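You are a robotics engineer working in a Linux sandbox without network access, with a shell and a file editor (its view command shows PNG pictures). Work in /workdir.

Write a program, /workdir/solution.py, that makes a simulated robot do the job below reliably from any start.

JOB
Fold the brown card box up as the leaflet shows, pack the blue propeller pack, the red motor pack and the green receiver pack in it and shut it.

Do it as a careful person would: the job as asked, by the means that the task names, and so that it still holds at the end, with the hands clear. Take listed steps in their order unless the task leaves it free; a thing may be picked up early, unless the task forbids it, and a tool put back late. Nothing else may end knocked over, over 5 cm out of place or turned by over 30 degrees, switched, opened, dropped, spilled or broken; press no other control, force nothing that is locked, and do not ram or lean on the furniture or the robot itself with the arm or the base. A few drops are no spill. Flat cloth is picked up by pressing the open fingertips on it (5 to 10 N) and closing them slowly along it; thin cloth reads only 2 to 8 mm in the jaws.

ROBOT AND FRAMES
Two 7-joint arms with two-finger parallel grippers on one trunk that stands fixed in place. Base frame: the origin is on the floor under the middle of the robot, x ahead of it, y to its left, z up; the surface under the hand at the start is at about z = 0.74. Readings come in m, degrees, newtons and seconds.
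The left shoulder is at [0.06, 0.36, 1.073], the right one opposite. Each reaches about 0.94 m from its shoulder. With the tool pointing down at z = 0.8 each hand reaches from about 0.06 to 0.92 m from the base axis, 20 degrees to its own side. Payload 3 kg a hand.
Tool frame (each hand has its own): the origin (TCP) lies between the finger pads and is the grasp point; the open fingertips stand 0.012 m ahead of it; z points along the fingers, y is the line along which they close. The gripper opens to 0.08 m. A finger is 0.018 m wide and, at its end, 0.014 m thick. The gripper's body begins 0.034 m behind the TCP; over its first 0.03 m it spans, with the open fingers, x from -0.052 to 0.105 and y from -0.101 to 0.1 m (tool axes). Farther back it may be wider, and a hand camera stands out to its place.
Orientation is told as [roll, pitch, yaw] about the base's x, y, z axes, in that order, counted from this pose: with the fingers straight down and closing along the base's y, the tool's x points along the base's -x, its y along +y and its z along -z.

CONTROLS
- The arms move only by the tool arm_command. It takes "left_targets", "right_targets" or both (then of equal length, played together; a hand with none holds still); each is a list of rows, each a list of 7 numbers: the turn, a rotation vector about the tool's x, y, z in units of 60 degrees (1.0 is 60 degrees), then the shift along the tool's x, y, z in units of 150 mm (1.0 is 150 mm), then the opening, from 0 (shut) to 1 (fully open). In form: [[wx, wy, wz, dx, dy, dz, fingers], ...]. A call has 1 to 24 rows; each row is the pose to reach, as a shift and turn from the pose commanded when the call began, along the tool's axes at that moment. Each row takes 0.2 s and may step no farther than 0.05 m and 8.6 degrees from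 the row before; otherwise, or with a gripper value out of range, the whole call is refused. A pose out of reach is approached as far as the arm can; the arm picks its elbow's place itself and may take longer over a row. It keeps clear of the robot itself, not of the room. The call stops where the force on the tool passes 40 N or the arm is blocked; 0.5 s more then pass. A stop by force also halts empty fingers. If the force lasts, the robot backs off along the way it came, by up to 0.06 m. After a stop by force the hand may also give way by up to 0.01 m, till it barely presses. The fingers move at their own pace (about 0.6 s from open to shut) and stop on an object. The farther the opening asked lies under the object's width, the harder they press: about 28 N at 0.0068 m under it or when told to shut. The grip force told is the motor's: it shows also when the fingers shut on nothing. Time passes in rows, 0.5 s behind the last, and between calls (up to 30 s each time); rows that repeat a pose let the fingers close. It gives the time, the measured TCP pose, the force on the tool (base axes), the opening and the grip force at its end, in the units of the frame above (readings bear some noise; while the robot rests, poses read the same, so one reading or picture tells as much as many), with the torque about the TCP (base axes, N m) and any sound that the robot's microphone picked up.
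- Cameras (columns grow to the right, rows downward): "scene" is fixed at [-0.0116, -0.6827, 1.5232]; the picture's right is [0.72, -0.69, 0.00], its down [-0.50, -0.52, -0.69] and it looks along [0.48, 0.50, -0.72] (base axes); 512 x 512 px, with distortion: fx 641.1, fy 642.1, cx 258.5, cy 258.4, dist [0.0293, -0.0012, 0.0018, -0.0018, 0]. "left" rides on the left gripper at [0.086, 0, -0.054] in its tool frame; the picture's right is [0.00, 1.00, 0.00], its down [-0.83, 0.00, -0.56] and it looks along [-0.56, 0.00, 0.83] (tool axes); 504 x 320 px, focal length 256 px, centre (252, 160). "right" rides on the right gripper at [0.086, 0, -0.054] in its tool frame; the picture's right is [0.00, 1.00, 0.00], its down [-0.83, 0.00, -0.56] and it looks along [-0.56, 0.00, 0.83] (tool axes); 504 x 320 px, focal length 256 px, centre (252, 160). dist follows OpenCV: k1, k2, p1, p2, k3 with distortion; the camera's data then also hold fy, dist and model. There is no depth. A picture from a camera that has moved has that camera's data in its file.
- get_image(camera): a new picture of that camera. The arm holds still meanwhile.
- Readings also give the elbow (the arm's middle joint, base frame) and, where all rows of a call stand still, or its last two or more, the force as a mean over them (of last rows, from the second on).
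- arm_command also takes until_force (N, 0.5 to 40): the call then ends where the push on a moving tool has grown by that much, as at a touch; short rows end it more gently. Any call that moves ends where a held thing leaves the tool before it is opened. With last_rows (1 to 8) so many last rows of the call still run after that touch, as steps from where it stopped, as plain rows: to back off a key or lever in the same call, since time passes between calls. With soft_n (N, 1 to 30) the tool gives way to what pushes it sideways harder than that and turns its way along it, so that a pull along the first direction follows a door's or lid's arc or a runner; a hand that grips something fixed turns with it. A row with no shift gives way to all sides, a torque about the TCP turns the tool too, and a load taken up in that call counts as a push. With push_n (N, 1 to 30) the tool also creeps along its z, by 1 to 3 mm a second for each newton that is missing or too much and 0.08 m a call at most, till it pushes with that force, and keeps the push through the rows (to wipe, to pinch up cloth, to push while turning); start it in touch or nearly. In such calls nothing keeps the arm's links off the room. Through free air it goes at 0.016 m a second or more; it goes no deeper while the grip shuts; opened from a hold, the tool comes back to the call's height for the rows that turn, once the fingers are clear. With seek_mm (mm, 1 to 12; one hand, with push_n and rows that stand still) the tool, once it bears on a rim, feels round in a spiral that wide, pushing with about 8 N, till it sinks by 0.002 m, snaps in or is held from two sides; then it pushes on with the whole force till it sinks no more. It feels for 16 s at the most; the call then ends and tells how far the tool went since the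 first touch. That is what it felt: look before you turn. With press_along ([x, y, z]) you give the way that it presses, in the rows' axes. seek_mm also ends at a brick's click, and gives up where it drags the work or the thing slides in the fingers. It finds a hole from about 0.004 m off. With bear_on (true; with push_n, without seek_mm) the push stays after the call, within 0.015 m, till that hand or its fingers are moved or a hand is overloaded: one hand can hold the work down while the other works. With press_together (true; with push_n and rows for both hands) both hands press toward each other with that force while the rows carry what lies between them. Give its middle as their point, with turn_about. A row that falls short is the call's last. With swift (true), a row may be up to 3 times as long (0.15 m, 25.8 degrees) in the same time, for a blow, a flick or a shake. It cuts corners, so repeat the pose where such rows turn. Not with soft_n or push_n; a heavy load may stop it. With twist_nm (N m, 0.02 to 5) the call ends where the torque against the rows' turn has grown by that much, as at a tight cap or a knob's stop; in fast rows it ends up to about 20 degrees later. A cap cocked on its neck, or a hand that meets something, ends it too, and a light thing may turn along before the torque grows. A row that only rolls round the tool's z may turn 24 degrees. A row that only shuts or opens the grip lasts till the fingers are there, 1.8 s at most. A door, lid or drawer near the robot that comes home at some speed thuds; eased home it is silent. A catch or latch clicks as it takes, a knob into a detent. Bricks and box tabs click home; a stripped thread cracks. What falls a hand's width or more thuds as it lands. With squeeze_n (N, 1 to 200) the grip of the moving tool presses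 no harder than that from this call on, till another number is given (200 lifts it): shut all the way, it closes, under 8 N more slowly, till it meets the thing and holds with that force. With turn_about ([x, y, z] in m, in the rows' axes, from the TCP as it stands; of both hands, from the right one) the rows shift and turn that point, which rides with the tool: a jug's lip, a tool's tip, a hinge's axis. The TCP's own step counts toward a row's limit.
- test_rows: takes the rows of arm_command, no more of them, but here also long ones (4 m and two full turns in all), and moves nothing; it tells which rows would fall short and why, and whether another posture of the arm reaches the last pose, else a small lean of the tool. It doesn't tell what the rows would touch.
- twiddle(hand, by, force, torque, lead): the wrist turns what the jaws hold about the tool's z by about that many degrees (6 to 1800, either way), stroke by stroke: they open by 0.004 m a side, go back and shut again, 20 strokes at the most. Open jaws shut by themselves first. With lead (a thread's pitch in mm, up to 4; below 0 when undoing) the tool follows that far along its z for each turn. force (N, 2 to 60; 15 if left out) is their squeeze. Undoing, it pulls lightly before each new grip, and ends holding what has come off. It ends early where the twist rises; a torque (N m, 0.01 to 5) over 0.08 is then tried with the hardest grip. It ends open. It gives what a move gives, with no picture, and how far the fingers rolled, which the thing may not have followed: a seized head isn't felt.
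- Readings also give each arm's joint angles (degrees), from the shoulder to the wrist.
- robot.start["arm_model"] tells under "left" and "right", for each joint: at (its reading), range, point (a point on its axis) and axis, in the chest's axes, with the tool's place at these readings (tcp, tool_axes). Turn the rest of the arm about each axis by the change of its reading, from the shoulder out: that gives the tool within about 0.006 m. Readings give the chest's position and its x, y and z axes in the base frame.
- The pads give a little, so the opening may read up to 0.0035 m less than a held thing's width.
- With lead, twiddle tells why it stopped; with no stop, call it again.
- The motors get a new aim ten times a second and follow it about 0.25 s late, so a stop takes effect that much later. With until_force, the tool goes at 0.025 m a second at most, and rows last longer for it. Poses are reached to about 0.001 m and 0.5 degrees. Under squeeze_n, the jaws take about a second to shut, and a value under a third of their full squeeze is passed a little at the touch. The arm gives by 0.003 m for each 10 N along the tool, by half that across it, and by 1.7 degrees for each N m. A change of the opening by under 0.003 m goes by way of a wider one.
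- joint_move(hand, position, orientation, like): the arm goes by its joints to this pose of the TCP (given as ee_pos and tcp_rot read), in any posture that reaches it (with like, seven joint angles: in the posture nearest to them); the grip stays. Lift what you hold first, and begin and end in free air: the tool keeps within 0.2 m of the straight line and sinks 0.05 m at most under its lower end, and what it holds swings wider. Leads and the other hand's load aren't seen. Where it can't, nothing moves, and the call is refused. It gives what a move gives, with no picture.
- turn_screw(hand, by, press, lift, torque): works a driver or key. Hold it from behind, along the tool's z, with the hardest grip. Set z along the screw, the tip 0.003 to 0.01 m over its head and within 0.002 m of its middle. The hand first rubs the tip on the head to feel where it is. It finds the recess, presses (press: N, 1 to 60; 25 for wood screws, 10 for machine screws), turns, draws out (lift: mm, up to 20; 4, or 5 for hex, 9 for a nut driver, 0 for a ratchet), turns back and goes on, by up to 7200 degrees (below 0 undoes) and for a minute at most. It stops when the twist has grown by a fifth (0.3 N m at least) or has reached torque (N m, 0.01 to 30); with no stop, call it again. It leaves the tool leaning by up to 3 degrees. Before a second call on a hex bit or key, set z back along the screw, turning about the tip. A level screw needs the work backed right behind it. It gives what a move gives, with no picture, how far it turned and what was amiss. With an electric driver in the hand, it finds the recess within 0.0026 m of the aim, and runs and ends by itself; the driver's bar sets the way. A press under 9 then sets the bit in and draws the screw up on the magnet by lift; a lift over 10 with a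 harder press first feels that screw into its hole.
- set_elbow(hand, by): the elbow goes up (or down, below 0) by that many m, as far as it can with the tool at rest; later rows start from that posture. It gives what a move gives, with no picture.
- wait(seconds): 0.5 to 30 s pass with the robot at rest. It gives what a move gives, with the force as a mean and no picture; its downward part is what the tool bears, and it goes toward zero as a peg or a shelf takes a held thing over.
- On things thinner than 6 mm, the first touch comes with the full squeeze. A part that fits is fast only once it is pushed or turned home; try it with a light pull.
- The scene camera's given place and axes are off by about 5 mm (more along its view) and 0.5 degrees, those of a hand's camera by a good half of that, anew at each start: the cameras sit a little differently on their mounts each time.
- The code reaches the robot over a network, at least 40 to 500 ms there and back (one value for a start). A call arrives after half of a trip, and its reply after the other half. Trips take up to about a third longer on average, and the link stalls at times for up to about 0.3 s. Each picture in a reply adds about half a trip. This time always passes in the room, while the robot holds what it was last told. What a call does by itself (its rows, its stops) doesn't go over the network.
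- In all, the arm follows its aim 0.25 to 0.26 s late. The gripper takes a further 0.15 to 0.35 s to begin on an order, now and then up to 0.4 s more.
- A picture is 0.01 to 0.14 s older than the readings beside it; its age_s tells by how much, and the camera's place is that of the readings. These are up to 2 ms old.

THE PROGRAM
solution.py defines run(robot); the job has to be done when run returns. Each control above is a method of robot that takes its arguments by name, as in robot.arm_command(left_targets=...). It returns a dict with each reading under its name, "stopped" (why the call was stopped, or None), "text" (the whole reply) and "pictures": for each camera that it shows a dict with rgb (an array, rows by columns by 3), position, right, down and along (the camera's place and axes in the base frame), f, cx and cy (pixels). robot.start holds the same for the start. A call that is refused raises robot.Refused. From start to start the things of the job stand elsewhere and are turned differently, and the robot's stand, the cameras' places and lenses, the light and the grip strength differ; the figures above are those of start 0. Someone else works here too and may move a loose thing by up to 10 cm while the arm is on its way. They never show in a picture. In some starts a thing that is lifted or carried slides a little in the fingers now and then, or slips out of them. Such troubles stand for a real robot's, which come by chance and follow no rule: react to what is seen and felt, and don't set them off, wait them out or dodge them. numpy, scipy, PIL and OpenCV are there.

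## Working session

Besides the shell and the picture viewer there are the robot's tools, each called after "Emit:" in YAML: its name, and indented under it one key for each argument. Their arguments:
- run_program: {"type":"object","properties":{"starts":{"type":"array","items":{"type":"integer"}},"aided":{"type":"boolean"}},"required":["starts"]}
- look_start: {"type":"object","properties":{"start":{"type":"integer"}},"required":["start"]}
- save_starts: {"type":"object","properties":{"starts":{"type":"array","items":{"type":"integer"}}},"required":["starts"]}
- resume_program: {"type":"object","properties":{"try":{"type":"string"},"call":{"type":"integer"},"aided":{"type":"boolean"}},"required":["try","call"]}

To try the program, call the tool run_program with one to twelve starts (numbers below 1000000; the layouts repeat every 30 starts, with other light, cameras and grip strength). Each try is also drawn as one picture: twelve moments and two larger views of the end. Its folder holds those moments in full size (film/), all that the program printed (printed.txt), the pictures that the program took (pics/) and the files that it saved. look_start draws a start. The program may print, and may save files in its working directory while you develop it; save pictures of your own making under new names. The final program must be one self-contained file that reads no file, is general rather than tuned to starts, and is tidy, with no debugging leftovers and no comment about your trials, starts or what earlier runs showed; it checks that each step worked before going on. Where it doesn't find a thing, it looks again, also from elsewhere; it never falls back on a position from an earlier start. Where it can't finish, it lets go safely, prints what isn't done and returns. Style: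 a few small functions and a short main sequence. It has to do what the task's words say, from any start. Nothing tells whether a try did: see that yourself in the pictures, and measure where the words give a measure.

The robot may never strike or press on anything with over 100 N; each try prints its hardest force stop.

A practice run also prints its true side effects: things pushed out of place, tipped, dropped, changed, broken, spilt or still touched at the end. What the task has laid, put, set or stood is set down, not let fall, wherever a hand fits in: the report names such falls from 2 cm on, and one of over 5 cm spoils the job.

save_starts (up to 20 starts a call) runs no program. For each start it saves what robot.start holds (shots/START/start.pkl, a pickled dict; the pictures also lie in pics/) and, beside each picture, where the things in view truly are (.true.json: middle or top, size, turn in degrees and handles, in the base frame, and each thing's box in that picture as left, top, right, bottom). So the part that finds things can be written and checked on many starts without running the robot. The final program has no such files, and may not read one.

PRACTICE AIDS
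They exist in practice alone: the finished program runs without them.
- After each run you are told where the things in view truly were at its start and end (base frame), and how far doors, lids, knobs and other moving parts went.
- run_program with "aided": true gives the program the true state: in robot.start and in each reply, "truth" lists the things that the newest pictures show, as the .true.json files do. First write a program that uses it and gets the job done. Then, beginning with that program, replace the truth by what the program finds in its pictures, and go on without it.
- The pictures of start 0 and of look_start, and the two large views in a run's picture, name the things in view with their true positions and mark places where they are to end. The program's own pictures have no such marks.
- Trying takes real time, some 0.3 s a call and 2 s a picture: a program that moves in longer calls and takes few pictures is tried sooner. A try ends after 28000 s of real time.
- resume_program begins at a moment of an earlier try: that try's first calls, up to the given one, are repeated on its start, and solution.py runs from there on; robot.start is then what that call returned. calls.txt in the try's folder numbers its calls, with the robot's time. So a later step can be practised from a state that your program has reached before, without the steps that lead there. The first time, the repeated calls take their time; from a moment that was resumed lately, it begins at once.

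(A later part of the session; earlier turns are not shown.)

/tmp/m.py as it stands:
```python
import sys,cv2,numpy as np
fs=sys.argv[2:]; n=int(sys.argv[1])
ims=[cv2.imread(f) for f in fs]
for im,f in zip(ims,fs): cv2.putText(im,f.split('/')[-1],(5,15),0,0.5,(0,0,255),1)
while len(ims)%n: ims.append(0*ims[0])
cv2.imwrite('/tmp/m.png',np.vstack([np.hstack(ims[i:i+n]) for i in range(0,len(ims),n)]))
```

```bash
cd /workdir; cat src/motion.py src/fold.py
```

```text
"""Fold a card mailer box, pack three packs in it and shut it.

Lengths are in mm and angles in degrees.  The box's own frame has its origin on the table under the
middle of the base, x across the box (away from the robot), y toward the front wall and z up.
"""
import re
from collections import Counter, namedtuple
from contextlib import suppress
from functools import partial
from itertools import product

import cv2
import numpy as np
from scipy.ndimage import gaussian_filter1d
from scipy.spatial.transform import Rotation

HANDS = ("left", "right")
DOWN = np.diag([-1.0, 1.0, -1.0])
TABLE, CLEAR = 740.0, 90.0
ARM_GIVE = np.array([0.15, 0.15, 0.3])
Pose = namedtuple("Pose", "place axes gap pace", defaults=[40.0])


class Trouble(Exception):
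    """A step did not come out as it should."""


def vec(*values):
    return np.array(values, float)


def turn(axis, angle):
    return Rotation.from_euler(axis, angle, degrees=True).as_matrix()


def polar(radius, angle):
    return radius * vec(np.cos(np.radians(angle)), np.sin(np.radians(angle)))


# ---------------------------------------------------------------- arms

class Arms:
    """Moves the hands through poses given in the base frame."""

    def __init__(self, robot):
        self.robot, self.reading, self.clicks = robot, robot.start, 0
        self.aim = {hand: self.pose(hand) for hand in HANDS}

    def note(self, reading):
        self.reading = reading
        self.clicks += reading["text"].count("click")

    def pose(self, hand):
        r = self.reading
        return Pose(1000 * vec(*r[hand + "_ee_pos"]), turn("xyz", r[hand + "_tcp_rot"]) @ DOWN,
                    float(np.clip(1000 * r[hand + "_gripper_width"], 0, 80)))

    def force(self, hand):
        return vec(*self.reading.get(hand + "_mean force", self.reading[hand + "_ft_force"]))

    def look(self, camera):
        return self.robot.get_image(camera=camera)["pictures"][camera]

    def between(self, paths):
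        """Cuts the hands' ways into rows, so that both hands reach each of their poses together."""
        last, rows = {hand: self.aim[hand] for hand in paths}, {hand: [] for hand in paths}
        for index in range(max(map(len, paths.values()))):
            goals = {hand: path[min(index, len(path) - 1)] for hand, path in paths.items()}
            spins = {h: Rotation.from_matrix(last[h].axes.T @ goal.axes).as_rotvec() for h, goal in goals.items()}
            count = max(max(1, np.linalg.norm(goal.place - last[h].place) / goal.pace, np.degrees(np.linalg.norm(spins[h])) / 8)
                        for h, goal in goals.items())
            for part in np.linspace(0, 1, int(np.ceil(count - 1e-6)) + 1)[1:]:
                for h, goal in goals.items():
                    rows[h].append(Pose(last[h].place + part * (goal.place - last[h].place),
                                        last[h].axes @ Rotation.from_rotvec(part * spins[h]).as_matrix(), goal.gap))
            last = goals
        return rows

    def row(self, hand, pose):
        start = self.aim[hand]
        spin = np.degrees(Rotation.from_matrix(start.axes.T @ pose.axes).as_rotvec())
        return [*(spin / 60).tolist(), *(start.axes.T @ (pose.place - start.place) / 150).tolist(), pose.gap / 80]

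    def play(self, paths, limits):
        """Sends one call of rows and tells why it was stopped, if it was."""
        rows = {hand + "_targets": [self.row(hand, pose) for pose in path] for hand, path in paths.items()}
        self.note(self.robot.arm_command(**rows, **limits))
        self.aim.update({hand: path[-1] for hand, path in paths.items()})
        short = max(np.linalg.norm(self.pose(hand).place - self.aim[hand].place) for hand in paths) > 15
        why = self.reading["stopped"] or ("out of reach" if short and "out of reach" in self.reading["text"] else None)
        if why:
            self.note(self.robot.wait(seconds=0.8))
        for hand in HANDS:
            pose, aim, force = self.pose(hand), self.aim[hand], self.force(hand)
            if why or np.linalg.norm(force) < 1.8 < np.linalg.norm(pose.place - aim.place):
                self.aim[hand] = Pose(pose.place - pose.axes @ (ARM_GIVE * (force @ pose.axes)), pose.axes, aim.gap)
        return why

    def move(self, rest=0, spare=3, **paths_and_limits):
        """Plays left=[poses] and right=[poses], each at its pace in mm a row, and tells why it was stopped, if it was.

        After a jolt that has passed, a hand that has gone slack takes up its pose again and the move goes on.
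        """
        limits = {k: v for k, v in paths_and_limits.items() if k not in HANDS}
        paths = self.between({h: p for h, p in paths_and_limits.items() if h in HANDS})
        paths = {h: p + p[-1:] * rest for h, p in paths.items()}
        for first in range(0, max(map(len, paths.values())), 24):
            before = {h: [self.aim[h]._replace(pace=3)] for h in HANDS}
            why = self.play({h: p[first:first + 24] for h, p in paths.items()}, limits)
            if why and spare and re.search(r"held thing left|limit at [45]. N", why):
                row = re.search(r"row (\d+)", why)
                reached = first + max(0, int(row[1]) - 2) if row else first
                again = {h: [p[reached]._replace(pace=3), *p[reached + 1:]] for h, p in paths.items()}
                slack = {h: p for h, p in before.items() if self.force(h)[2] < 15}
                return self.move(spare=spare - 1, **{**slack, **again}, **limits)
            if why:
                return why
        return None

    def both(self, **paths_and_options):
        why = self.move(**paths_and_options)
        if why:
            raise Trouble(f"a move was stopped: {why}")

    def go(self, hand, *poses, **options):
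        self.both(**{hand: poses}, **options)

    def shifted(self, hand, shift=(0, 0, 0), gap=None, pace=40):
        aim = self.aim[hand]
        return Pose(aim.place + shift, aim.axes, aim.gap if gap is None else gap, pace)

    def unwind(self, hand):
        """Brings an arm whose elbow has wandered to one side back to its first posture, with the hand where it is."""
        if abs(self.reading[hand + "_joint angles"][2]) > 45:
            with suppress(self.robot.Refused):
                self.note(self.robot.joint_move(hand=hand, position=self.reading[hand + "_ee_pos"], orientation=self.reading[hand + "_tcp_rot"],
                                                like=self.robot.start[hand + "_joint angles"]))
                self.aim[hand] = self.pose(hand)

    def grip(self, hand, gap, squeeze=200):
        """Opens or shuts the fingers, waits till they are there or bear on something, and tells their opening."""
        for _ in range(3):
            self.go(hand, self.shifted(hand, gap=gap), rest=1, squeeze_n=squeeze)
            if abs(self.pose(hand).gap - gap) < 1.5 or (gap == 0 and self.reading[hand + "_gripper_force"] > 5):
                break
        return self.pose(hand).gap


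class Frame:
    """A place and a turn on the table, with the size and slope of what lies there; poses of the fingertips are told in it."""

    def __init__(self, x, y, yaw, size=(0, 0, 0), slope=0):
        self.origin, self.yaw, self.axes, self.size, self.slope = vec(x, y, TABLE), yaw, turn("z", yaw), size, slope

    def point(self, x, y, z=0.0):
        return self.origin + self.axes @ (x, y, z)

    def local(self, points):
        return (points - self.origin) @ self.axes

    def sub(self, x, y, yaw=0, size=(0, 0, 0)):
        return Frame(*self.point(x, y)[:2], self.yaw + yaw, size)

    def toward(self, other, part):
        return Frame(*(self.origin + part * (other.origin - self.origin))[:2], self.yaw + part * (other.yaw - self.yaw))

    def tip(self, x, y, z, yaw=0, gap=0, lean=(0, 0), at=(0, 0), pace=40):
        """The pose that puts the point `at` of the fingertips' plane there; the wrist leans toward +x, +y."""
        axes = self.axes @ turn("y", lean[0]) @ turn("x", -lean[1]) @ turn("z", yaw) @ DOWN
        return Pose(self.point(x, y, z) - axes @ (*at, 12), axes, gap, pace)


# ---------------------------------------------------------------- folding

CARD, WALL, SIDE_X, WALL_Y, EAR_Y = 3.0, 51.0, 71.5, 86.5, 83.3
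INNER_Y, LID, WING_X, WING, FLAP = 144.4, 162.9, 67.2, 43.3, 43.2
ACROSS = {"left": -90, "right": 90}
AWAY = {"left": 1, "right": -1}
OTHER = {"left": "right", "right": "left"}
LANE = {"left": 100, "right": -190}
SIDES, ENDS = ((1, "far"), (-1, "near")), ((1, "front"), (-1, "back"))
SHOULDER = {"left": (60, 360), "right": (60, -360)}
HIGH, GIVE, STARTED = 170.0, 0.37, 13
LEAFLET, TABLE_LEFT, TABLE_BACK = 420.0, 392.0, 185.0


def fingertips(pose):
    return pose.place + 12 * pose.axes[:, 2]


def level(pose, height):
    """The pose straight over or under this one with the fingertips at that height."""
    return pose._replace(place=pose.place + (0, 0, TABLE + height - fingertips(pose)[2]), pace=45)


def raised(pose, height):
    return max(pose._replace(pace=45), level(pose, height), key=lambda choice: choice.place[2])


def drawn_in(box, pose):
    """The pose brought toward the robot till the wrist may rise without meeting the shelf over the table's back."""
    return pose._replace(place=pose.place - (max(0, pose.place[0] - box.origin[0] - 130), 0, 0))


def travel(arms, box, height=CLEAR, **goals):
    """Brings the hands up, apart and over their new poses, so that they only turn where they are clear of each other."""
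    def aside(hand, pose):
        x, y, z = box.local(pose.place)
        return pose._replace(place=box.point(np.clip(x, -20, 80), AWAY[hand] * max(AWAY[hand] * y, abs(LANE[hand])), z))

    paths = {}
    for hand, goal in goals.items():
        low, goal = raised(arms.aim[hand], CLEAR), raised(goal, height)
        start = raised(drawn_in(box, low), height)
        paths[hand] = [arms.shifted(hand, (0, 0, 8), pace=8), low, drawn_in(box, low), start, aside(hand, start), aside(hand, goal), goal]
    arms.both(**paths)


def pinning(spot, z=CARD, gap=80, lean=-22):
    """The pose that touches the card at `spot` and height z, with the wrist leaning out of the way."""
    return spot.tip(0, 0, z + 0.15 * abs(lean), 0, gap, (lean, 0))


def with_lid(box, hand, poses):
    """Both hands' ways up from these poses, along the arc of the spot where that hand holds the sprung lid down."""
    touch, sprung = poses[hand], box.fold["back wall"] + box.fold["lid"]
    reach = abs(touch.axes[1, 1]) * touch.gap / 2 + 10 - WALL_Y - box.local(fingertips(touch))[1]
    arc = [box.axes @ (0, *polar(reach, 180 - angle) + (reach, 25)) for angle in np.linspace(0, sprung + 6, 8)]
    return {each: [pose._replace(place=pose.place + shift, pace=12) for shift in arc] for each, pose in poses.items()}


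def let_lid_up(arms, box, hand):
    """Lets the lid rise again under that hand, and eases the tray, which has rocked up meanwhile, back onto the table."""
    arms.both(**with_lid(box, hand, arms.aim))
    travel(arms, box, HIGH + 20, left=box.tip(0, 135, 0), right=box.tip(0, -260, 0))
    arms.go("left", box.tip(0, 135, 100))
    arms.move(left=[box.tip(0, 135, 25, pace=5)], until_force=12)


def pin(arms, box, hand, touch, ready, force=(0, 0, 28), height=CLEAR):
    """Presses the box down at the pose `touch` till that hand bears `force`, while the other hand comes over the pose `ready`."""
    goals = {hand: touch, OTHER[hand]: ready}
    if box.fold["back wall"] > 6 and box.local(touch.place)[1] < -WALL_Y:
        ways = with_lid(box, hand, goals)
        travel(arms, box, HIGH + 20, **{each: way[-1] for each, way in ways.items()})
        arms.both(**{each: way[::-1] for each, way in ways.items()})
    else:
        travel(arms, box, height, **goals)
    steps = ((25, 45), (4, 11), (-1, 1.3), (-GIVE * (force[2] - 7), 2.5))
    arms.go(hand, *[touch._replace(place=touch.place + (0, 0, z), pace=pace) for z, pace in steps], rest=2)
    for _ in range(4):
        excess = arms.force(hand) - force
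        if (np.abs(excess) > (4, 4, 2.5)).any():
            arms.go(hand, arms.shifted(hand, GIVE * np.clip(excess, -10, 10) * (0.8, 0.8, 1)), rest=2)


def pin_end(arms, box, hand, y, ready, force=28, height=CLEAR, **how):
    pin(arms, box, hand, pinning(box.sub(0, y, ACROSS[hand]), **how), ready, (-2, 0, force), height)


def lowered(pose):
    return [pose._replace(place=pose.place + (0, 0, z), pace=pace) for z, pace in ((18, 45), (4, 8), (0, 2))]


def square_blank(arms, box, goal):
    """Pushes the flat blank sideways to `goal` by its edges, with one finger at each end."""
    front, back = (np.sign(goal.local(box.point(0, y))[0]) for y in (158, -325))
    choices = [(69, -325, 0)] if back > 0 else [(-69, -325, 25), (-130, -105, 25)][:1 if box.fold["near side"] > STARTED else 2]
    spots = {"left": (front * (SIDE_X + 9), 158, -24 * (goal.local(box.point(0, 158))[0] > 40)),
             "right": max(choices, key=lambda spot: np.linalg.norm(box.point(*spot[:2])[:2] - SHOULDER["right"]))}
    starts = {hand: box.tip(x + 9 * np.sign(x), y + 5 * AWAY[hand], 1.5 + 0.155 * abs(lean), lean=(lean, 0))
              for hand, (x, y, lean) in spots.items()}
    travel(arms, box, **starts)
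    arms.both(**{hand: lowered(start) for hand, start in starts.items()}, until_force=20)
    arms.both(**{hand: [goal.tip(x, y, 1.5 + 0.155 * abs(lean), lean=(lean, 0), pace=8)] for hand, (x, y, lean) in spots.items()})


def shove_blank(arms, box, way):
    """Pushes the flat blank lengthwise by the end of its flap."""
    def fingers(y, z):
        return box.tip(0, y - WALL_Y - WALL - LID - FLAP, z, ACROSS["right"], 60, (0, -4), (-9, 0), 12)

    travel(arms, box, left=box.tip(0, 200, HIGH), right=fingers(-10, 0))
    arms.go("right", *lowered(fingers(-10, 2.5)), rest=1)
    height = 2.5
    for y in (*np.linspace(-6, way, 2 + int(way / 30)), way - 8):
        height += np.clip(max(TABLE + 1.3 - fingertips(arms.pose("right"))[2], GIVE * (arms.force("right")[2] - 3)), -1.5, 1.5)
        arms.go("right", fingers(y, height), rest=1)


def lift_edge(arms, hand, hinge, finger, length, force):
    """Slides a fingertip up to a flat panel's free edge, pushes it toward its crease and lifts it by friction.

    `finger` makes a pose of the tip's distance from the crease and its height.  Tells whether the edge was felt up to the top.
    """
    def go(*steps):
        poses = [finger(x, z)._replace(pace=pace) for x, z, pace in steps]
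        arms.go(hand, *[pose._replace(place=pose.place + (0, 0, low)) for pose in poses], rest=2)
        return arms.force(hand) @ hinge.axes

    skim = 1.5 if hinge.axes[0, 0] < -0.5 else 0.8  # from the robot's side the fingertip has to pass over the table's edge
    depth, low = -7.5, skim + 0.7
    push, _, bearing = go((length + 6, 20, 45), (length + 6, 3, 8), (length + 6, 0, 1.5))
    while push < force:
        depth, low = depth + 1.5, low + np.clip(max(GIVE * (bearing - 2.5), TABLE + skim - fingertips(arms.pose(hand))[2]), -1.5, 1.5)
        if depth > 22:
            raise Trouble("the card's edge was not felt")
        push, _, bearing = go((length - depth, 0, 1.5))
    arc = [polar(length, tilt) - (depth - (push - np.interp(tilt, (20, 50), (force, 7))) / 3.5, 0) for tilt in np.linspace(3, 50, 14)]
    return go(*[(x, z, 40) for x, z in arc])[0] > 3


def crack(arms, box, hand, touch, hinge, yaw, length, force):
    """Starts a fold with the side of the shut fingers while the other hand pins the card, and tells whether it was felt to give."""
    def finger(x, z):
        return hinge.tip(x, 0, z, yaw, 0, (np.clip(z / 2 - 4, -2, 12), 0), (polar(9, yaw)[0], 0), 6)

    pin(arms, box, OTHER[hand], touch, finger(length + 6, 0), hinge.axes @ (-force / 3, 0, 30))
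    felt = lift_edge(arms, hand, hinge, finger, length, force)
    arms.go(hand, *[finger(*polar(length, tilt) - (0, 2)) for tilt in np.linspace(50, 15, 7)], finger(length + 8, 10))
    return felt


def crack_across(arms, box, side, x, y, length):
    """Starts a fold at the far or the near side, pinning the card in line with the push."""
    if side > 0:
        return crack(arms, box, "right", pinning(box.sub(-35, y + 25), lean=-20), box.sub(x, y - 20), 0, length, 16)
    return crack(arms, box, "left", pinning(box.sub(35, y - 25), lean=25), box.sub(-x, y + 20, 180), 180, length, 16)


def crease(arms, box, hand, touch, side, hinge, y, length, angle, lean=0):
    """Folds a started panel at one side over to `angle` with a finger's pad, and lets it spring back."""
    def pad(x, z, pace=40):
        return box.tip(side * (hinge + x - 25), y, z + 0.15 * lean, ACROSS[hand], 50, (0, lean * AWAY[hand]), pace=pace)

    def pushing(tilt, pace=8):
        along = polar(length - 1.2, tilt) - (0, 10.8) if tilt < 90 else polar(length - 12, tilt)
        return pad(*along + polar(CARD / 2, tilt - 90) + (0, CARD / 2), pace)

    pin(arms, box, OTHER[hand], touch, pad(length + 5, 0))
    arms.go(hand, pad(length + 5, 26), pad(length + 5, 7, 8))
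    for part in np.array_split(np.arange(angle, 16, -8)[::-1], 2):
        arms.go(hand, *[pushing(tilt) for tilt in part], rest=1)
    arms.go(hand, pad(12, length - 8, 12), pad(12, 70))


def start_side(arms, box, side):
    return crack_across(arms, box, side, SIDE_X, 0, WALL)


def fold_side(arms, box, side):
    crease(arms, box, "left", pinning(box.sub(0, -155, ACROSS["right"])), side, SIDE_X, 20, WALL, 130)


def fold_ear(arms, box, side, end):
    """Sweeps one ear round and then pinches it toward its side wall, so that it comes to rest square."""
    def jaws(x, y, gap, z=35, pace=40):
        return box.tip(side * x, end * y, z, ACROSS[hand], gap, (0, 10 * AWAY[hand]), pace=pace)

    def behind(angle, z=35):
        hinge, radius = np.interp(angle, (110, 130), (78, SIDE_X)), np.interp(angle, (25, 70), (48, 40))
        along, facing = polar(1, 90 + angle), polar(1, angle)
        x, y = (hinge, EAR_Y) + radius * along + (CARD / 2 + np.abs(facing) @ (7, 9)) * facing
        gap = np.interp(angle, (35, 88, 108, 128, 145, 165), (0, 60, 60, 46, 33, 20))
        return jaws(x + 7 + gap / 2, y, gap, z)

    hand, pinned = ("left", -155) if end > 0 else ("left", -250) if side < 0 else ("right", 177)
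    pin_end(arms, box, OTHER[hand], pinned, jaws(117, 131, 0))
    arms.go(hand, jaws(117, 131, 0, pace=20), jaws(97, 131, 0, pace=10), *map(behind, (5, 20, 35, *np.linspace(41, 88, 9))), rest=2)
    arms.go(hand, *map(behind, np.linspace(94, 160, 12)), *[jaws(68, 47, gap) for gap in (20, 20, 15)], rest=2)
    arms.go(hand, *map(behind, np.linspace(155, 85, 8)), behind(85), behind(85, z=85))


def raise_front(arms, box):
    """Stands the front wall up by its far edge and lets it spring back."""
    def finger(y, z, lean=(0, 0), pace=8):
        return box.tip(0, y, z, ACROSS["left"], 0, lean, (-9, 0), pace)

    def around(radius, angle, lower=0):
        lean = np.interp(angle, (15, 45), (0, 24)), np.interp(angle, (25, 55, 95), (0, 17, 39))
        return finger(*(WALL_Y, CARD / 2 - lower) + polar(radius, angle), lean, 16)

    crack(arms, box, "left", pinning(box.sub(0, -26, ACROSS["right"]), lean=-10), box.sub(0, 133, 90), 180, 61, 8)
    arms.go("left", finger(199, 7), finger(187, 10), *[around(np.interp(a, (15, 25, 40), (102, 98, 97)), a, 12) for a in range(17, 56, 3)], rest=1)
    arms.go("left", *[around(86, a) for a in range(54, 100, 5)], rest=1)
    arms.go("left", *[around(88, a) for a in (85, 70, 55)], finger(160, 60, (22, 16), 16), finger(186, 60, (18, 12), 16), finger(190, 110, (18, 8), 16))


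def on_ears(box, angle, over=0, pace=4):
    """The right hand's pose on the two back ears when the side walls stand at that angle."""
    x, z = polar(42, angle) + polar(45, angle + 90)
    return box.tip(0, -84, z + over - np.interp(angle, (60, 90), (1.5, 3)), ACROSS["right"], 2 * (SIDE_X + x - 14), (0, -20), pace=pace)


def hold_sides(arms, box):
    """Draws both back ears down and together till the side walls stand upright."""
    arms.go("right", on_ears(box, 60, 16, 15), *[on_ears(box, angle) for angle in np.linspace(60, 90.5, 14)], rest=3)
    _, y, z = box.local(fingertips(arms.pose("right")))
    if arms.force("right")[2] < 6 or abs(z - 0.36 * (y + EAR_Y) - 45.4) > 2.5:
        raise Trouble("the side walls did not come upright")


def roll_front(arms, box):
    """Rolls the front wall over the ears and pinches its two halves together, while the right hand holds the side walls."""
    def jaws(inner, outer, z, pace=8):
        return box.tip(0, (inner + outer) / 2, z, 0, outer - inner, pace=pace)

    def leading(y, z, pace=8):
        return jaws(y + 14, y + 74, z, pace)

    def closing(*steps):
        return [jaws(*step) for step in steps for _ in range(2)]

    def trailing(y, z, gap, lean, pace=8):
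        return box.tip(0, y, z, 0, gap, (0, lean), (0, gap / 2), pace)

    travel(arms, box, 110, left=leading(190, 0), right=on_ears(box, 60))
    hold_sides(arms, box)
    if box.fold["wall top"] + box.fold["inner wall"] > 65:
        arms.go("left", trailing(150, 80, 80, 35, 30), trailing(135, 28, 80, 35, 15),
                *[trailing(*p) for p in ((120, 30, 80, 35), (100, 35, 76, 33), (89, 40, 62, 28), (92, 45, 55, 10))], rest=1)
    else:
        arms.go("left", leading(190, 52, 20), *[leading(*(WALL_Y, CARD / 2) + polar(max(89, 105 - a / 4), a)) for a in range(34, 91, 7)], rest=1)
        arms.go("left", *[leading(*p) for p in ((75, 90), (62, 89), (50, 87), (40, 83), (31, 76), (26, 68), (25, 61), (25, 56))], rest=1)
    arms.go("left", *closing((41.5, 95, 48), (45, 93, 41), (50, 91, 35), (54, 90, 28), (54, 90, 20), (54, 90, 12)), rest=2)
    arms.both(left=closing((59, 90, 12), (64, 90, 13), (69, 90, 15), (74, 90, 17), (78, 89, 19), (EAR_Y - 2, EAR_Y + 2, 19)),
              right=[on_ears(box, 90.5, 3), on_ears(box, 88.5, 5.5)], rest=2)
    arms.go("right", on_ears(box, 88.5, 30, 8))
    if arms.pose("left").gap > 25:
        raise Trouble("the front wall's halves did not come together")


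def lock_front(arms, box):
    """Rolls the front wall in and presses on it with the palm till both tabs click; the fingers' opening steers the tabs to their slots."""
    def press(gap, z):
        z = max(z, fingertips(arms.pose("left"))[2] - TABLE - 11)
        arms.move(left=[box.tip(0, EAR_Y, z, 0, gap, pace=2)], rest=3)

    roll_front(arms, box)
    for steps in (((8.6, 18), (8.6, 4), (8.6, -1)), ((13, 11), (13, 2), (13, -4), (9.8, -4), (6.6, -4), (3, -4)),
                  ((13, 11), (4, 12), (7.8, 12), (7.8, 4), (7.8, -1)), ((13, 11), (10, 6), (6, 5), (0, 4), (9, -1))) * 2:
        for step in steps:
            if arms.clicks < 2:
                press(*step)
    press(28, 8)
    if arms.clicks < 2:
        raise Trouble("the front wall's tabs did not click home")


def slide(arms, box, goal):
    """Draws the tray to `goal` by its front wall."""
    def jaws(frame, gap, pace=40):
        return frame.tip(0, EAR_Y, 30, 0, gap, pace=pace)

    travel(arms, box, left=jaws(box, 36))
    arms.go("left", jaws(box, 36, 15))
    if not 5 < arms.grip("left", 0, 15) < 16:
        raise Trouble("the front wall is not in the fingers")
    arms.go("left", jaws(goal, 0, 12), rest=2)
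    arms.grip("left", 36)


def lid_point(wall, lid, along, across=0):
    """Where (y, z) a point of the lid is, with the back wall and the lid folded by these angles."""
    y, z = (WALL_Y, CARD / 2) + polar(WALL, wall) + polar(along, wall + lid) + polar(across, wall + lid + 90)
    return -y, z


def start_flap(arms, box):
    """Turns the flap's edge up a little, so that a finger gets under the lid."""
    touch = pinning(box.sub(15, -200, ACROSS["left"]), lean=-10)
    return crack(arms, box, "right", touch, box.sub(15, -WALL_Y - WALL - LID, -90), 180, FLAP, 14)


def lift_lid(arms, box):
    """Lifts the lid by the flap's edge till it stays off the table."""
    def finger(radius, angle, pace=16):
        x, z = polar(radius, angle)
        return box.tip(0, -WALL_Y - x, z, ACROSS["right"], 64, (0, -np.interp(z, (0, 60), (18, 50))), (-9, 0), pace)

    way = [finger(np.interp(angle, (2, 16), (247, 238)), angle, 10) for angle in np.linspace(2, 58, 9)]
    pin_end(arms, box, "left", 78, finger(272, 2), 26, z=54, lean=-36)
    arms.go("right", *lowered(finger(272, 2)), finger(247, 2, 4), *way, rest=2)
    arms.go("right", *way[:0:-1], finger(280, 6), finger(290, 20))


def lead_flap(arms, box, *strokes):
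    """Takes the flap between the fingers and leads it; a stroke is their gap and the back wall's, the lid's and the fingers' angles on the way."""
    def fork(wall, lid, flap, heading, gap, out=-14, pace=15):
        y, z = lid_point(wall, lid, LID + polar(28, flap)[0], polar(28, flap)[1]) + polar(out, 180 - heading)
        return box.tip(30, y, z, 0, gap, (0, heading - 90), pace=pace)

    wall, lid, flap = (box.fold[name] for name in ("back wall", "lid", "flap"))
    pin_end(arms, box, "left", 78, fork(wall, lid, flap, 55, 56, 70), 26, 140, z=54, lean=-36)
    arms.go("left", arms.aim["left"], push_n=26, press_along=(-arms.aim["left"].axes[2]).tolist(), bear_on=True)
    arms.go("right", fork(wall, lid, flap, 55, 56, 70, 40), fork(wall, lid, flap, 55, 56), rest=1)
    arms.go("right", *[fork(wall + (45 - wall) * k, lid + (8 - lid) * k, flap, 55, 56 - 46 * k) for k in np.linspace(0, 1, 12)], rest=2)
    for gap, way in strokes:
        arms.go("right", *[fork(wall, lid, heading - wall - lid, heading, gap) for wall, lid, heading in way], rest=2)
    arms.go("right", arms.shifted("right", -64 * arms.aim["right"].axes[:, 2], pace=30))


def raise_back(arms, box):
    """Stands the back wall up and lets it spring back."""
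    way = [(wall, 10, max(55, wall - 5)) for wall in np.linspace(48, 92, 12)]
    lead_flap(arms, box, (6, way), (10, way[::-1]), (50, [(30, 2, 55)]))


def start_wing(arms, box, side):
    felt = crack_across(arms, box, side, WING_X, -236, WING)
    let_lid_up(arms, box, "left" if side > 0 else "right")
    return felt


def fold_wing(arms, box, side):
    crease(arms, box, "left", pinning(box.sub(0, -330, ACROSS["right"]), gap=70), side, WING_X, -240, WING, 177, 17)
    let_lid_up(arms, box, "right")


def fold_flap(arms, box):
    """Creases the flap, bearing the lid down meanwhile, and lifts the lid again."""
    lead_flap(arms, box, (4, np.linspace((42, 8, 62), (11, 3, 129), 12)), (9, [(wall, 8, 110) for wall in range(18, 55, 6)]),
              (9, [(wall, 4, wall + 60) for wall in (48, 42, 36)]), (50, [(32, 2, 87)]))


def on_lid(box, wall, lid, along=151, across=-CARD / 2, pace=16):
    """The right hand's pose with its fingertips on the outside of the lid."""
    return box.tip(0, *lid_point(wall, lid, along, across), ACROSS["right"], 64, (0, -50), (-9, 0), pace)


def swing_lid(arms, box):
    """Pushes the lid up and over with the right hand, and holds it ajar."""
    def pushing(swing, *place):
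        lid = max(box.fold["lid"], np.interp(swing, (35, 65), (0, 10)), swing - 91)
        return on_lid(box, swing - lid, lid, *place)

    swing = box.fold["back wall"] + box.fold["lid"] - 8
    behind = pushing(swing + 8, 250, 25, 40)
    pin_end(arms, box, "left", 78, behind, 18, 180, z=54, lean=-38)
    arms.go("right", behind, pushing(swing, 215, -CARD / 2, 30), pushing(swing), rest=1)
    arms.go("right", *map(pushing, np.linspace(swing, 133, 24)), rest=1)
    arms.go("left", arms.shifted("left", box.axes @ (0, 8, 10), pace=6), arms.shifted("left", box.axes @ (0, 70, 30), pace=20),
            box.tip(0, 170, 150, 0, 34, (0, 34)))
    arms.go("right", *[pushing(swing)._replace(pace=8) for swing in np.linspace(137, 152, 5)], rest=1)


def tuck_flap(arms, box):
    """Takes the lid over with the left hand, bends the flap in behind the front wall and presses the lid shut."""
    def astride(lid, flap, inner=(-25, -CARD / 2), pace=5):
        """One fingertip's edge is on the flap; the other is at `inner`, told along and into the lid from the flap's crease."""
        outer = polar(22, flap) + polar(CARD / 2, flap - 90)
        gap, tilt = np.linalg.norm(outer - inner), np.degrees(np.arctan2(*(outer - inner)[::-1]))
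        return box.tip(0, *lid_point(90, lid, *outer + (LID, 0)), 0, gap, (0, tilt + lid - 90), (0, gap / 2), pace)

    def pressing(lid, lean, pace=3):
        gap = astride(lid, 106).gap
        return box.tip(0, *lid_point(90, lid, LID - 25, -CARD / 2), 0, gap, (0, lean), (0, -gap / 2), pace)

    def backing(away, z=47, pace=5):
        return box.tip(0, -WALL_Y - away, z, ACROSS["right"], 64, (0, -32), (-9, 0), pace)

    arms.go("left", astride(52, 49, (7, -17.5), 30), astride(62, 52, (-1, -13.5)), rest=1)
    arms.go("right", on_lid(box, 91, 61, 120, -20), backing(20, 117, 30), backing(20, pace=20), backing(0), rest=1)
    arms.go("left", *[astride(62, 52, inner) for inner in ((-3, -17), (-5, -20.5), (-8, -23), (-25, -10))], astride(62, 52), rest=1)
    arms.go("left", *[astride(62 + 3 * k, 52 + 54 * k) for k in np.linspace(0.1, 1, 10)], rest=2)
    arms.go("left", *[astride(lid, 106, pace=3) for lid in (69, 73, 77)], rest=2)
    if arms.force("left")[2] > 8:
        raise Trouble("the flap came down on the front wall")
    arms.go("left", pressing(78, 30), pressing(79.5, 24), pressing(82, 10), pressing(85, 0), pressing(89.3, -3, 2), rest=2)
    arms.both(left=[pressing(80, -3)], right=[backing(15, pace=3)])
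```

```bash
cd /workdir; cat src/main.py
```

```text
# ---------------------------------------------------------------- packing

GRIP_Z, CARRY_Z = 10, 76
GRIPPER = vec(*[(x, y, -34) for x in (-30, 30) for y in (-102, -50, 50, 102)], (-52, 0, -70), (105, -20, -40), (105, 20, -40))
Hold = namedtuple("Hold", "shift turn width rise lean", defaults=[0])


def outline(spot):
    """Points over the rectangle that something covers on the table."""
    return spot.origin + (np.indices((5, 5)).reshape(2, -1).T / 4 - 0.5) * spot.size[:2] @ spot.axes.T[:2]


def distances(points, spot):
    """How far each point lies outside of that rectangle."""
    return (np.abs(spot.local(points)[:, :2]) - np.divide(spot.size[:2], 2)).max(axis=1)


def inside(box, margin=0):
    return box.sub(0, -2, 0, vec(140, 160) - margin)


def hand_at(spot, hold):
    return spot.sub(hold.shift, 0, hold.turn, (18, hold.width + 46))


def room(eyes, pack, spot, hold):
    """How much room the left hand has when it holds the pack so at that spot."""
    hand = hand_at(spot, hold)
    if not -150 < (hand.yaw + 180) % 360 - 180 < 66:
        return -100
    pose = hand.tip(0, 0, GRIP_Z + hold.rise)
    x, y, z = eyes.leaflet.local(pose.place + GRIPPER @ pose.axes.T).T
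    taken = np.vstack([outline(hand), outline(spot)])
    walls = distances(outline(hand), inside(eyes.box))
    return min(np.maximum(0.5 * z - 0.866 * x, np.abs(y) - LEAFLET / 2).min(), TABLE_BACK - x.max(),
               np.linalg.norm(pose.place[:2] - SHOULDER["left"]) - 295, max(walls.min(), 4 - walls.max(), 4 * (GRIP_Z + hold.rise - WALL)),
               *[10 + distances(taken, at).min() for other, at in eyes.packs.items() if other != pack])


def best_hold(eyes, pack):
    spot = eyes.packs[pack]
    length, width, top = spot.size
    highest = top - (20 if top > WALL else 25)
    rises = {part: np.clip(top - 20 - (0.4 - part) * polar(pack.size[0], spot.slope)[1], top - 48, highest).clip(0) for part in (0, -0.25, 0.25)}
    holds = [Hold(part * length, turn, width, rise, polar(min(spot.slope, 20), turn)[0]) for part, rise in rises.items() for turn in (0, 180)]
    holds += [Hold(0, turn, length, rises[0]) for turn in (90, -90) if length < 60 and spot.slope < 10]
    return max(holds, key=lambda hold: min(20, room(eyes, pack, spot, hold)) - abs(hold.shift) / 4 - hold.width / 8
               - 8 * eyes.hindered[pack, hold.shift, hold.width])


def holds_it(arms, hold):
    return abs(arms.pose("left").gap - hold.width) < 7


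def find_pack(arms, eyes, pack):
    """Looks for a pack from high over several parts of the table."""
    beside = max(60, eyes.leaflet.origin[1] + 300 - eyes.box.origin[1])
    for x, y, yaw, lean in ((20, beside, 0, 10), (20, beside, 0, 24), (20, 60, 0, 20), (20, beside + 70, 0, 14), (100, 90, ACROSS["left"], 0)):
        view = work_line(eyes).tip(x, y, 250 - x / 2, yaw, 80, (lean, 0))
        arms.go("left", raised(arms.aim["left"], CARRY_Z + 20), level(view, CARRY_Z + 60), view, rest=1)
        if eyes.see_pack(pack):
            return
    if not eyes.see_leaning(pack):
        raise Trouble(f"the {pack.name} was not found")


def come_over(arms, eyes, pack):
    """Comes over a pack and looks whether it is still there."""
    for _ in range(4):
        spot = eyes.packs[pack]
        over = hand_at(spot, best_hold(eyes, pack)).tip(0, 0, max(CARRY_Z, spot.size[2] + 20), gap=80)
        arms.go("left", raised(arms.aim["left"], CARRY_Z), drawn_in(eyes.box, over), over, rest=1)
        if not eyes.see_pack(pack):
            find_pack(arms, eyes, pack)
        if np.linalg.norm(eyes.packs[pack].origin - spot.origin) < 15:
            return
    raise Trouble(f"the {pack.name} does not keep its place")


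def drag(arms, eyes, pack):
    """Presses lightly on a pack that lies too near the tray's walls for the fingers, and draws it away from them."""
    start, top = eyes.box.local(eyes.packs[pack].origin)[:2], eyes.packs[pack].size[2]
    beyond = np.abs(start) > (SIDE_X, WALL_Y)
    way = 30 * np.sign(start) * beyond if beyond.any() else (0, -15) - start
    arms.go("left", eyes.box.tip(*start, max(CARRY_Z, top + 20)), rest=4)
    arms.move(left=[eyes.box.tip(*start, GRIP_Z, pace=4)], rest=1, until_force=4)
    arms.go("left", arms.shifted("left", (0, 0, GIVE * (arms.force("left")[2] - 5))), rest=1)
    arms.move(left=[arms.shifted("left", eyes.box.axes @ (*way, 0), pace=4)], rest=1, push_n=4)


def pick(arms, eyes, pack):
    """Grips the pack under the hand and lifts it."""
    hold = best_hold(eyes, pack)
    hand, gap = hand_at(eyes.packs[pack], hold), hold.width + np.clip(room(eyes, pack, eyes.packs[pack], hold), 8, 14)
    arms.go("left", *[hand.tip(0, 0, z + hold.rise, gap=gap, pace=pace) for z, pace in ((CARRY_Z, 40), (62, 10))], rest=1)
    if arms.move(left=[hand.tip(0, 0, GRIP_Z + hold.rise, gap=gap, pace=5)], rest=1, until_force=10):
        eyes.hindered[pack, hold.shift, hold.width] += 1
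        raise Trouble(f"the fingers met something on their way round the {pack.name}")
    arms.grip("left", 0)
    if holds_it(arms, hold):
        arms.go("left", level(arms.aim["left"], 36 + hold.rise)._replace(pace=10))
    if not holds_it(arms, hold):
        raise Trouble(f"the {pack.name} is not in the fingers")
    return hold


def set_down(arms, eyes, pack, hold, spot, height):
    """Carries the held pack at `height` to the spot, lowers it till it stands, lets go and looks where it is."""
    def at(z, pace):
        return hand_at(spot, hold).tip(0, 0, z, lean=(hold.lean, 0), pace=pace)

    arms.go("left", raised(arms.aim["left"], height + hold.rise)._replace(pace=20), at(height + hold.rise, 25), rest=1)
    if not holds_it(arms, hold):
        raise Trouble(f"the {pack.name} slipped out of the fingers")
    arms.move(left=[at(GRIP_Z + 14 + hold.rise, 10), at(GRIP_Z - 2, 3)], rest=1, until_force=6)
    arms.grip("left", hold.width + 7)
    arms.go("left", raised(arms.aim["left"], CARRY_Z)._replace(pace=20))
    if not eyes.see_pack(pack):
        find_pack(arms, eyes, pack)


def free_berths(eyes, pack):
    """The pack's berths at which the other packs leave room for it and the fingers."""
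    others = np.vstack([outline(spot) for other, spot in eyes.packs.items() if other != pack])
    return [berth for berth in pack.berths if distances(others, eyes.box.sub(*berth, 0, vec(*pack.size) + (0, 36, 0))).min() > 0]


def on_floor(eyes, pack):
    """Whether the pack lies on the tray's floor, clear of the lid's wings and flap."""
    spot = eyes.packs[pack]
    return spot.slope < 10 and spot.size[2] < 45 and distances(outline(spot), inside(eyes.box, (13, 10))).max() < 0


def stowed(eyes, pack):
    return on_floor(eyes, pack) and all(on_floor(eyes, later) or free_berths(eyes, later) for later in PACKS[PACKS.index(pack) + 1:])


def stow(arms, eyes, pack):
    """Lays a pack in a berth; a long one that had to be taken by its ends is first laid beside the tray, for a new grip."""
    arms.go("right", eyes.box.tip(40, -350, HIGH + 45, 0, 80, (24, -10)))
    come_over(arms, eyes, pack)
    spot, hindered = eyes.packs[pack], sum(count for (each, *_), count in eyes.hindered.items() if each == pack)
    if distances(outline(spot), inside(eyes.box)).min() < 35 and room(eyes, pack, spot, best_hold(eyes, pack)) < 3 + 6 * hindered:
        return drag(arms, eyes, pack)
    hold = pick(arms, eyes, pack)
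    x, y, yaw = (*(free_berths(eyes, pack) or pack.berths)[0], 0) if hold.width < 50 else (20, 138, ACROSS["left"])
    set_down(arms, eyes, pack, hold, eyes.box.sub(x, y, yaw - hold.turn, eyes.packs[pack].size), CARRY_Z)


def in_the_way(spot, lane, margin=0):
    return any(distances(outline(spot), part).min() < margin for part in lane)


def put_aside(arms, eyes, pack, lane):
    """Moves a pack to a free spot beside the leaflet where each pack can still be gripped."""
    def ease(spot):
        eyes.packs[pack] = spot
        rooms = [room(eyes, each, at, hold if each == pack else best_hold(eyes, each)) for each, at in eyes.packs.items()]
        return np.minimum(rooms, 17).sum() + min(eyes.leaflet.local(spot.origin)[1], 275) / 10

    def free(spot):
        others = [at for other, at in eyes.packs.items() if other != pack]
        crowded = in_the_way(spot, lane + others, 4) or any(in_the_way(at, [spot], 4) for at in others)
        return not crowded and eyes.leaflet.local(outline(spot))[:, 1].max() < TABLE_LEFT

    come_over(arms, eyes, pack)
    hold, start = pick(arms, eyes, pack), eyes.packs[pack]
    spots = [eyes.leaflet.sub(x, y, yaw - hold.turn, start.size)
             for yaw, x, y in product((-90, 0), range(50, -121, -10), range(250, 381, 10))]
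    eyes.packs[pack] = max(filter(free, spots), key=ease, default=start)
    set_down(arms, eyes, pack, hold, eyes.packs[pack], CARRY_Z if eyes.box.fold["far side"] > STARTED else 42)


def clear_lane(arms, eyes, goal, parts, *fingers):
    """Tells whether the box's way to `goal` and the `fingers`' spots are free, or else moves a pack away; `parts` are the box's room."""
    way = ((eyes.box.toward(goal, 0.5), 44), (goal, 0))
    lane = [*fingers, *[frame.sub(0, 0, 0, np.subtract(part, less)) for frame, less in way for part in parts]]
    for pack in sorted(PACKS, key=lambda pack: -eyes.packs[pack].origin[0]):
        if in_the_way(eyes.packs[pack], lane):
            put_aside(arms, eyes, pack, lane)
            return False
    return True


# ---------------------------------------------------------------- the job

BLANK_ROOM, TRAY_ROOM = ((275, 312), (205, 456)), ((190, 256),)


def work_line(eyes):
    """The box's place brought onto the line, in front of the leaflet, along which the hands have room all round it."""
    return Frame(eyes.leaflet.origin[0] - 188, eyes.box.origin[1], 0)


def blank_goal(eyes):
    """Where both arms reach all round the blank, and it needs the least room from the packs."""
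    x = work_line(eyes).origin[0]
    corners = np.vstack([outline(spot) for spot in eyes.packs.values()])
    free = min(corners[np.abs(corners[:, 0] - x) < 105, 1], default=1000) - 234
    return Frame(x, max(np.interp(x, (366, 414, 464, 514), (-90, -150, -180, -160)), min(eyes.box.origin[1], free, -20)), 0)


def blank_error(eyes):
    goal = blank_goal(eyes)
    return max(abs(goal.local(eyes.box.point(0, y))[0]) for y in (158, -325)), goal.local(eyes.box.origin)[1]


def blank_placed(eyes):
    (across, along), slack = blank_error(eyes), 3 if eyes.box.fold["far side"] > STARTED else 1
    return eyes.box.fold["front wall"] > 20 or (across < 7 * slack and -12 * slack < along < 8 * slack)


def place_blank(arms, eyes):
    box, goal, (across, along) = eyes.box, blank_goal(eyes), blank_error(eyes)
    if not clear_lane(arms, eyes, goal, BLANK_ROOM, box.sub(0, 163, 0, (212, 30))):
        return
    if across < 20 and along < -12:
        shove_blank(arms, box, -along)
    else:
        square_blank(arms, box, goal.sub(0, min(along, 0)))


def tray_goal(eyes):
    """Where both arms reach the lid, away from the table's left end."""
    x, y, _ = work_line(eyes).origin
    return Frame(x, max(np.interp(x, (380, 410, 464, 514), (15, -85, -60, -20)), min(y, eyes.leaflet.origin[1] + TABLE_LEFT - 150)), 0)


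def lid_lifted(eyes, least=7):
    return eyes.box.fold["back wall"] + 0.8 * eyes.box.fold["lid"] > least


def tray_placed(eyes):
    error = max(np.linalg.norm(tray_goal(eyes).local(eyes.box.point(0, y)) - (0, y, 0)) for y in (0, -300))
    return error < (30 if lid_lifted(eyes) else 14)


def place_tray(arms, eyes):
    goal = tray_goal(eyes)
    if clear_lane(arms, eyes, goal, TRAY_ROOM):
        slide(arms, eyes.box, goal)


def shut(arms, eyes):
    swing_lid(arms, eyes.box)
    eyes.believe(np.r_[eyes.box.point(0, 9)[:2], eyes.shape[2:]])  # the push slides the tray along
    if not eyes.see_box({"back wall": 91, "lid": 61}, ["left"]):
        raise Trouble("the box was not seen with its lid ajar")
    tuck_flap(arms, eyes.box)


Step = namedtuple("Step", "name act done expect tries", defaults=[{}, 6])


def folding(act, args, least, expect):
    """A step that is done once the first panel in `expect` stands at that angle at least."""
    panel = next(iter(expect))
    return Step(f"fold the {panel} to {expect[panel]} degrees", lambda arms, eyes: act(arms, eyes.box, *args),
                lambda eyes: eyes.box.fold[panel] > least, expect)


TRAY = [Step("lay the blank straight", place_blank, blank_placed, tries=12),
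        *[folding(start_side, [side], STARTED, {f"{name} side": 19}) for side, name in SIDES],
        *[folding(fold_side, [side], 50, {f"{name} side": 63}) for side, name in SIDES],
        *[folding(fold_ear, [side, end], 60, {f"{name} {part} ear": 90}) for end, part in ENDS for side, name in SIDES[::-1]],
        folding(raise_front, [], 21, {"front wall": 33, "wall top": 17, "inner wall": 4})]
LOCK = [Step("lock the front wall", lambda arms, eyes: lock_front(arms, eyes.box), lambda eyes: eyes.arms.clicks > 1 and eyes.box.fold["front wall"] > 82,
             {"front wall": 90, "wall top": 85, "inner wall": 95, "far side": 90, "near side": 90}, 2)]
COVER = [Step("draw the tray along", place_tray, tray_placed, tries=7),
         Step("turn up the flap's edge", lambda arms, eyes: start_flap(arms, eyes.box),
              lambda eyes: eyes.box.fold["flap"] > STARTED or lid_lifted(eyes), {"flap": 20}),
         Step("lift the lid", lambda arms, eyes: lift_lid(arms, eyes.box), lid_lifted, {"back wall": 9, "lid": 3}),
         Step("fold the back wall", lambda arms, eyes: raise_back(arms, eyes.box),
              lambda eyes: lid_lifted(eyes, 20) or eyes.box.fold["far wing"] > STARTED, {"back wall": 32, "lid": 3, "flap": 8}),
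         *[folding(start_wing, [side], STARTED, {f"{name} wing": 19, "back wall": 28}) for side, name in SIDES],
         *[folding(fold_wing, [side], 70, {f"{name} wing": 90, "flap": 8, "back wall": 24}) for side, name in SIDES],
         folding(fold_flap, [], 35, {"flap": 56, "back wall": 30})]
PACKING = [Step(f"pack the {pack.name}", partial(stow, pack=pack), partial(stowed, pack=pack), tries=7) for pack in PACKS]
SHUTTING = [Step("shut the lid", shut, lambda eyes: eyes.box.fold["lid"] > 82, {"back wall": 88, "lid": 91, "flap": 87})]


def let_go(arms):
    """Sets down a pack that is still held, and opens the fingers a little where they hold something."""
    if arms.aim["left"].gap == 0 and arms.pose("left").gap > 14:
        arms.move(left=[level(arms.aim["left"], GRIP_Z - 2)._replace(pace=8)], until_force=6)
    for hand in HANDS:
        gap = arms.pose(hand).gap
        arms.move(**{hand: [arms.shifted(hand, gap=min(80, gap + 14) if gap > 0.8 else 0)]}, rest=1, squeeze_n=200)


def stand_back(arms, eyes, lid_up=False, higher=0):
    """Brings the hands to where their cameras see the whole box."""
    line, (height, view) = work_line(eyes), (HIGH + 20, HIGH + 45) if lid_up else (CLEAR, HIGH)
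    try:
        travel(arms, line, height, **{hand: line.tip(22, LANE[hand], view + higher, 0, 80, (24, 0)) for hand in HANDS})
    finally:
        for hand in HANDS:
            if fingertips(arms.pose(hand))[2] > TABLE + HIGH - 20:
                arms.unwind(hand)


def look_over(arms, eyes, expect):
    """Stands back and looks at the box, if need be again and from higher up."""
    for higher in (0, 10, 70, 130):
        try:
            stand_back(arms, eyes, lid_lifted(eyes) or "back wall" in expect, higher)
            if eyes.see_box(expect):
                return
        except Trouble as trouble:
            print(f"While standing back: {trouble}")
    raise Trouble("the box was not found")


def work(arms, eyes, steps):
    """Does the first step that is not done yet and looks at the outcome, unless it was felt, till all are done."""
    tries = Counter()
    while step := next((step for step in steps if not step.done(eyes)), None):
        tries[step.name] += 1
        if tries[step.name] > step.tries:
            raise Trouble(f"could not {step.name}")
        try:
            felt = step.act(arms, eyes)
        except Trouble as trouble:
            print(f"While trying to {step.name}: {trouble}")
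            felt = let_go(arms)
        eyes.believe(eyes.folded(step.expect if felt else {}))
        look_over(arms, eyes, {} if felt else step.expect)


def survey(arms, eyes):
    """Finds the things from high up, and then views the blank from two more ways with each hand to set the cameras right."""
    for y in (-60, -10, -110, -60):
        high = {hand: Frame(390, y, 0).tip(0, 1.15 * LANE[hand], 290, 0, 80, (20, 0)) for hand in HANDS}
        arms.both(**{hand: [arms.shifted(hand, (420 - arms.aim[hand].place[0], 0, 0)), high[hand]] for hand in HANDS}, rest=1)
        if not eyes.find_things(views := eyes.views()):
            continue
        arms.both(**{hand: [work_line(eyes).tip(25, LANE[hand], HIGH - 30, ACROSS[hand], 80)] for hand in HANDS}, rest=1)
        views += eyes.views()
        stand_back(arms, eyes)
        if eyes.find_things(views + eyes.views()):
            break
    else:
        raise Trouble("the blank and the leaflet were not found")
    for pack in PACKS:
        if pack not in eyes.packs:
            find_pack(arms, eyes, pack)


def run(robot):
    arms = Arms(robot)
    eyes = Eyes(arms)
    to_do = {"fold up the tray": TRAY, "lock the front wall": LOCK, "crease the lid": COVER, "pack the packs": PACKING, "shut the box": SHUTTING}
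    try:
        survey(arms, eyes)
        for name in list(to_do):
            work(arms, eyes, to_do[name])
            del to_do[name]
        print("The box is folded, packed and shut.")
    except (Trouble, robot.Refused) as trouble:
        let_go(arms)
        arms.move(**{hand: [raised(arms.aim[hand], CLEAR + 30)] for hand in HANDS})
        print(f"Stopped: {trouble}. Not done: {', '.join(to_do)}.")
```

```bash
cd /workdir; cd runs/148_start376/pics; python3 /tmp/m.py 4 472_left.png 481_left.png 483_right.png 494_left.png 502_left.png 503_right.png 516_left.png 522_left.png 523_right.png 525_left.png 526_right.png 528_left.png; cd ..; sed -n 478,535p calls.txt | cut -c1-160
```

```text
478 1191.1 s arm_command
```

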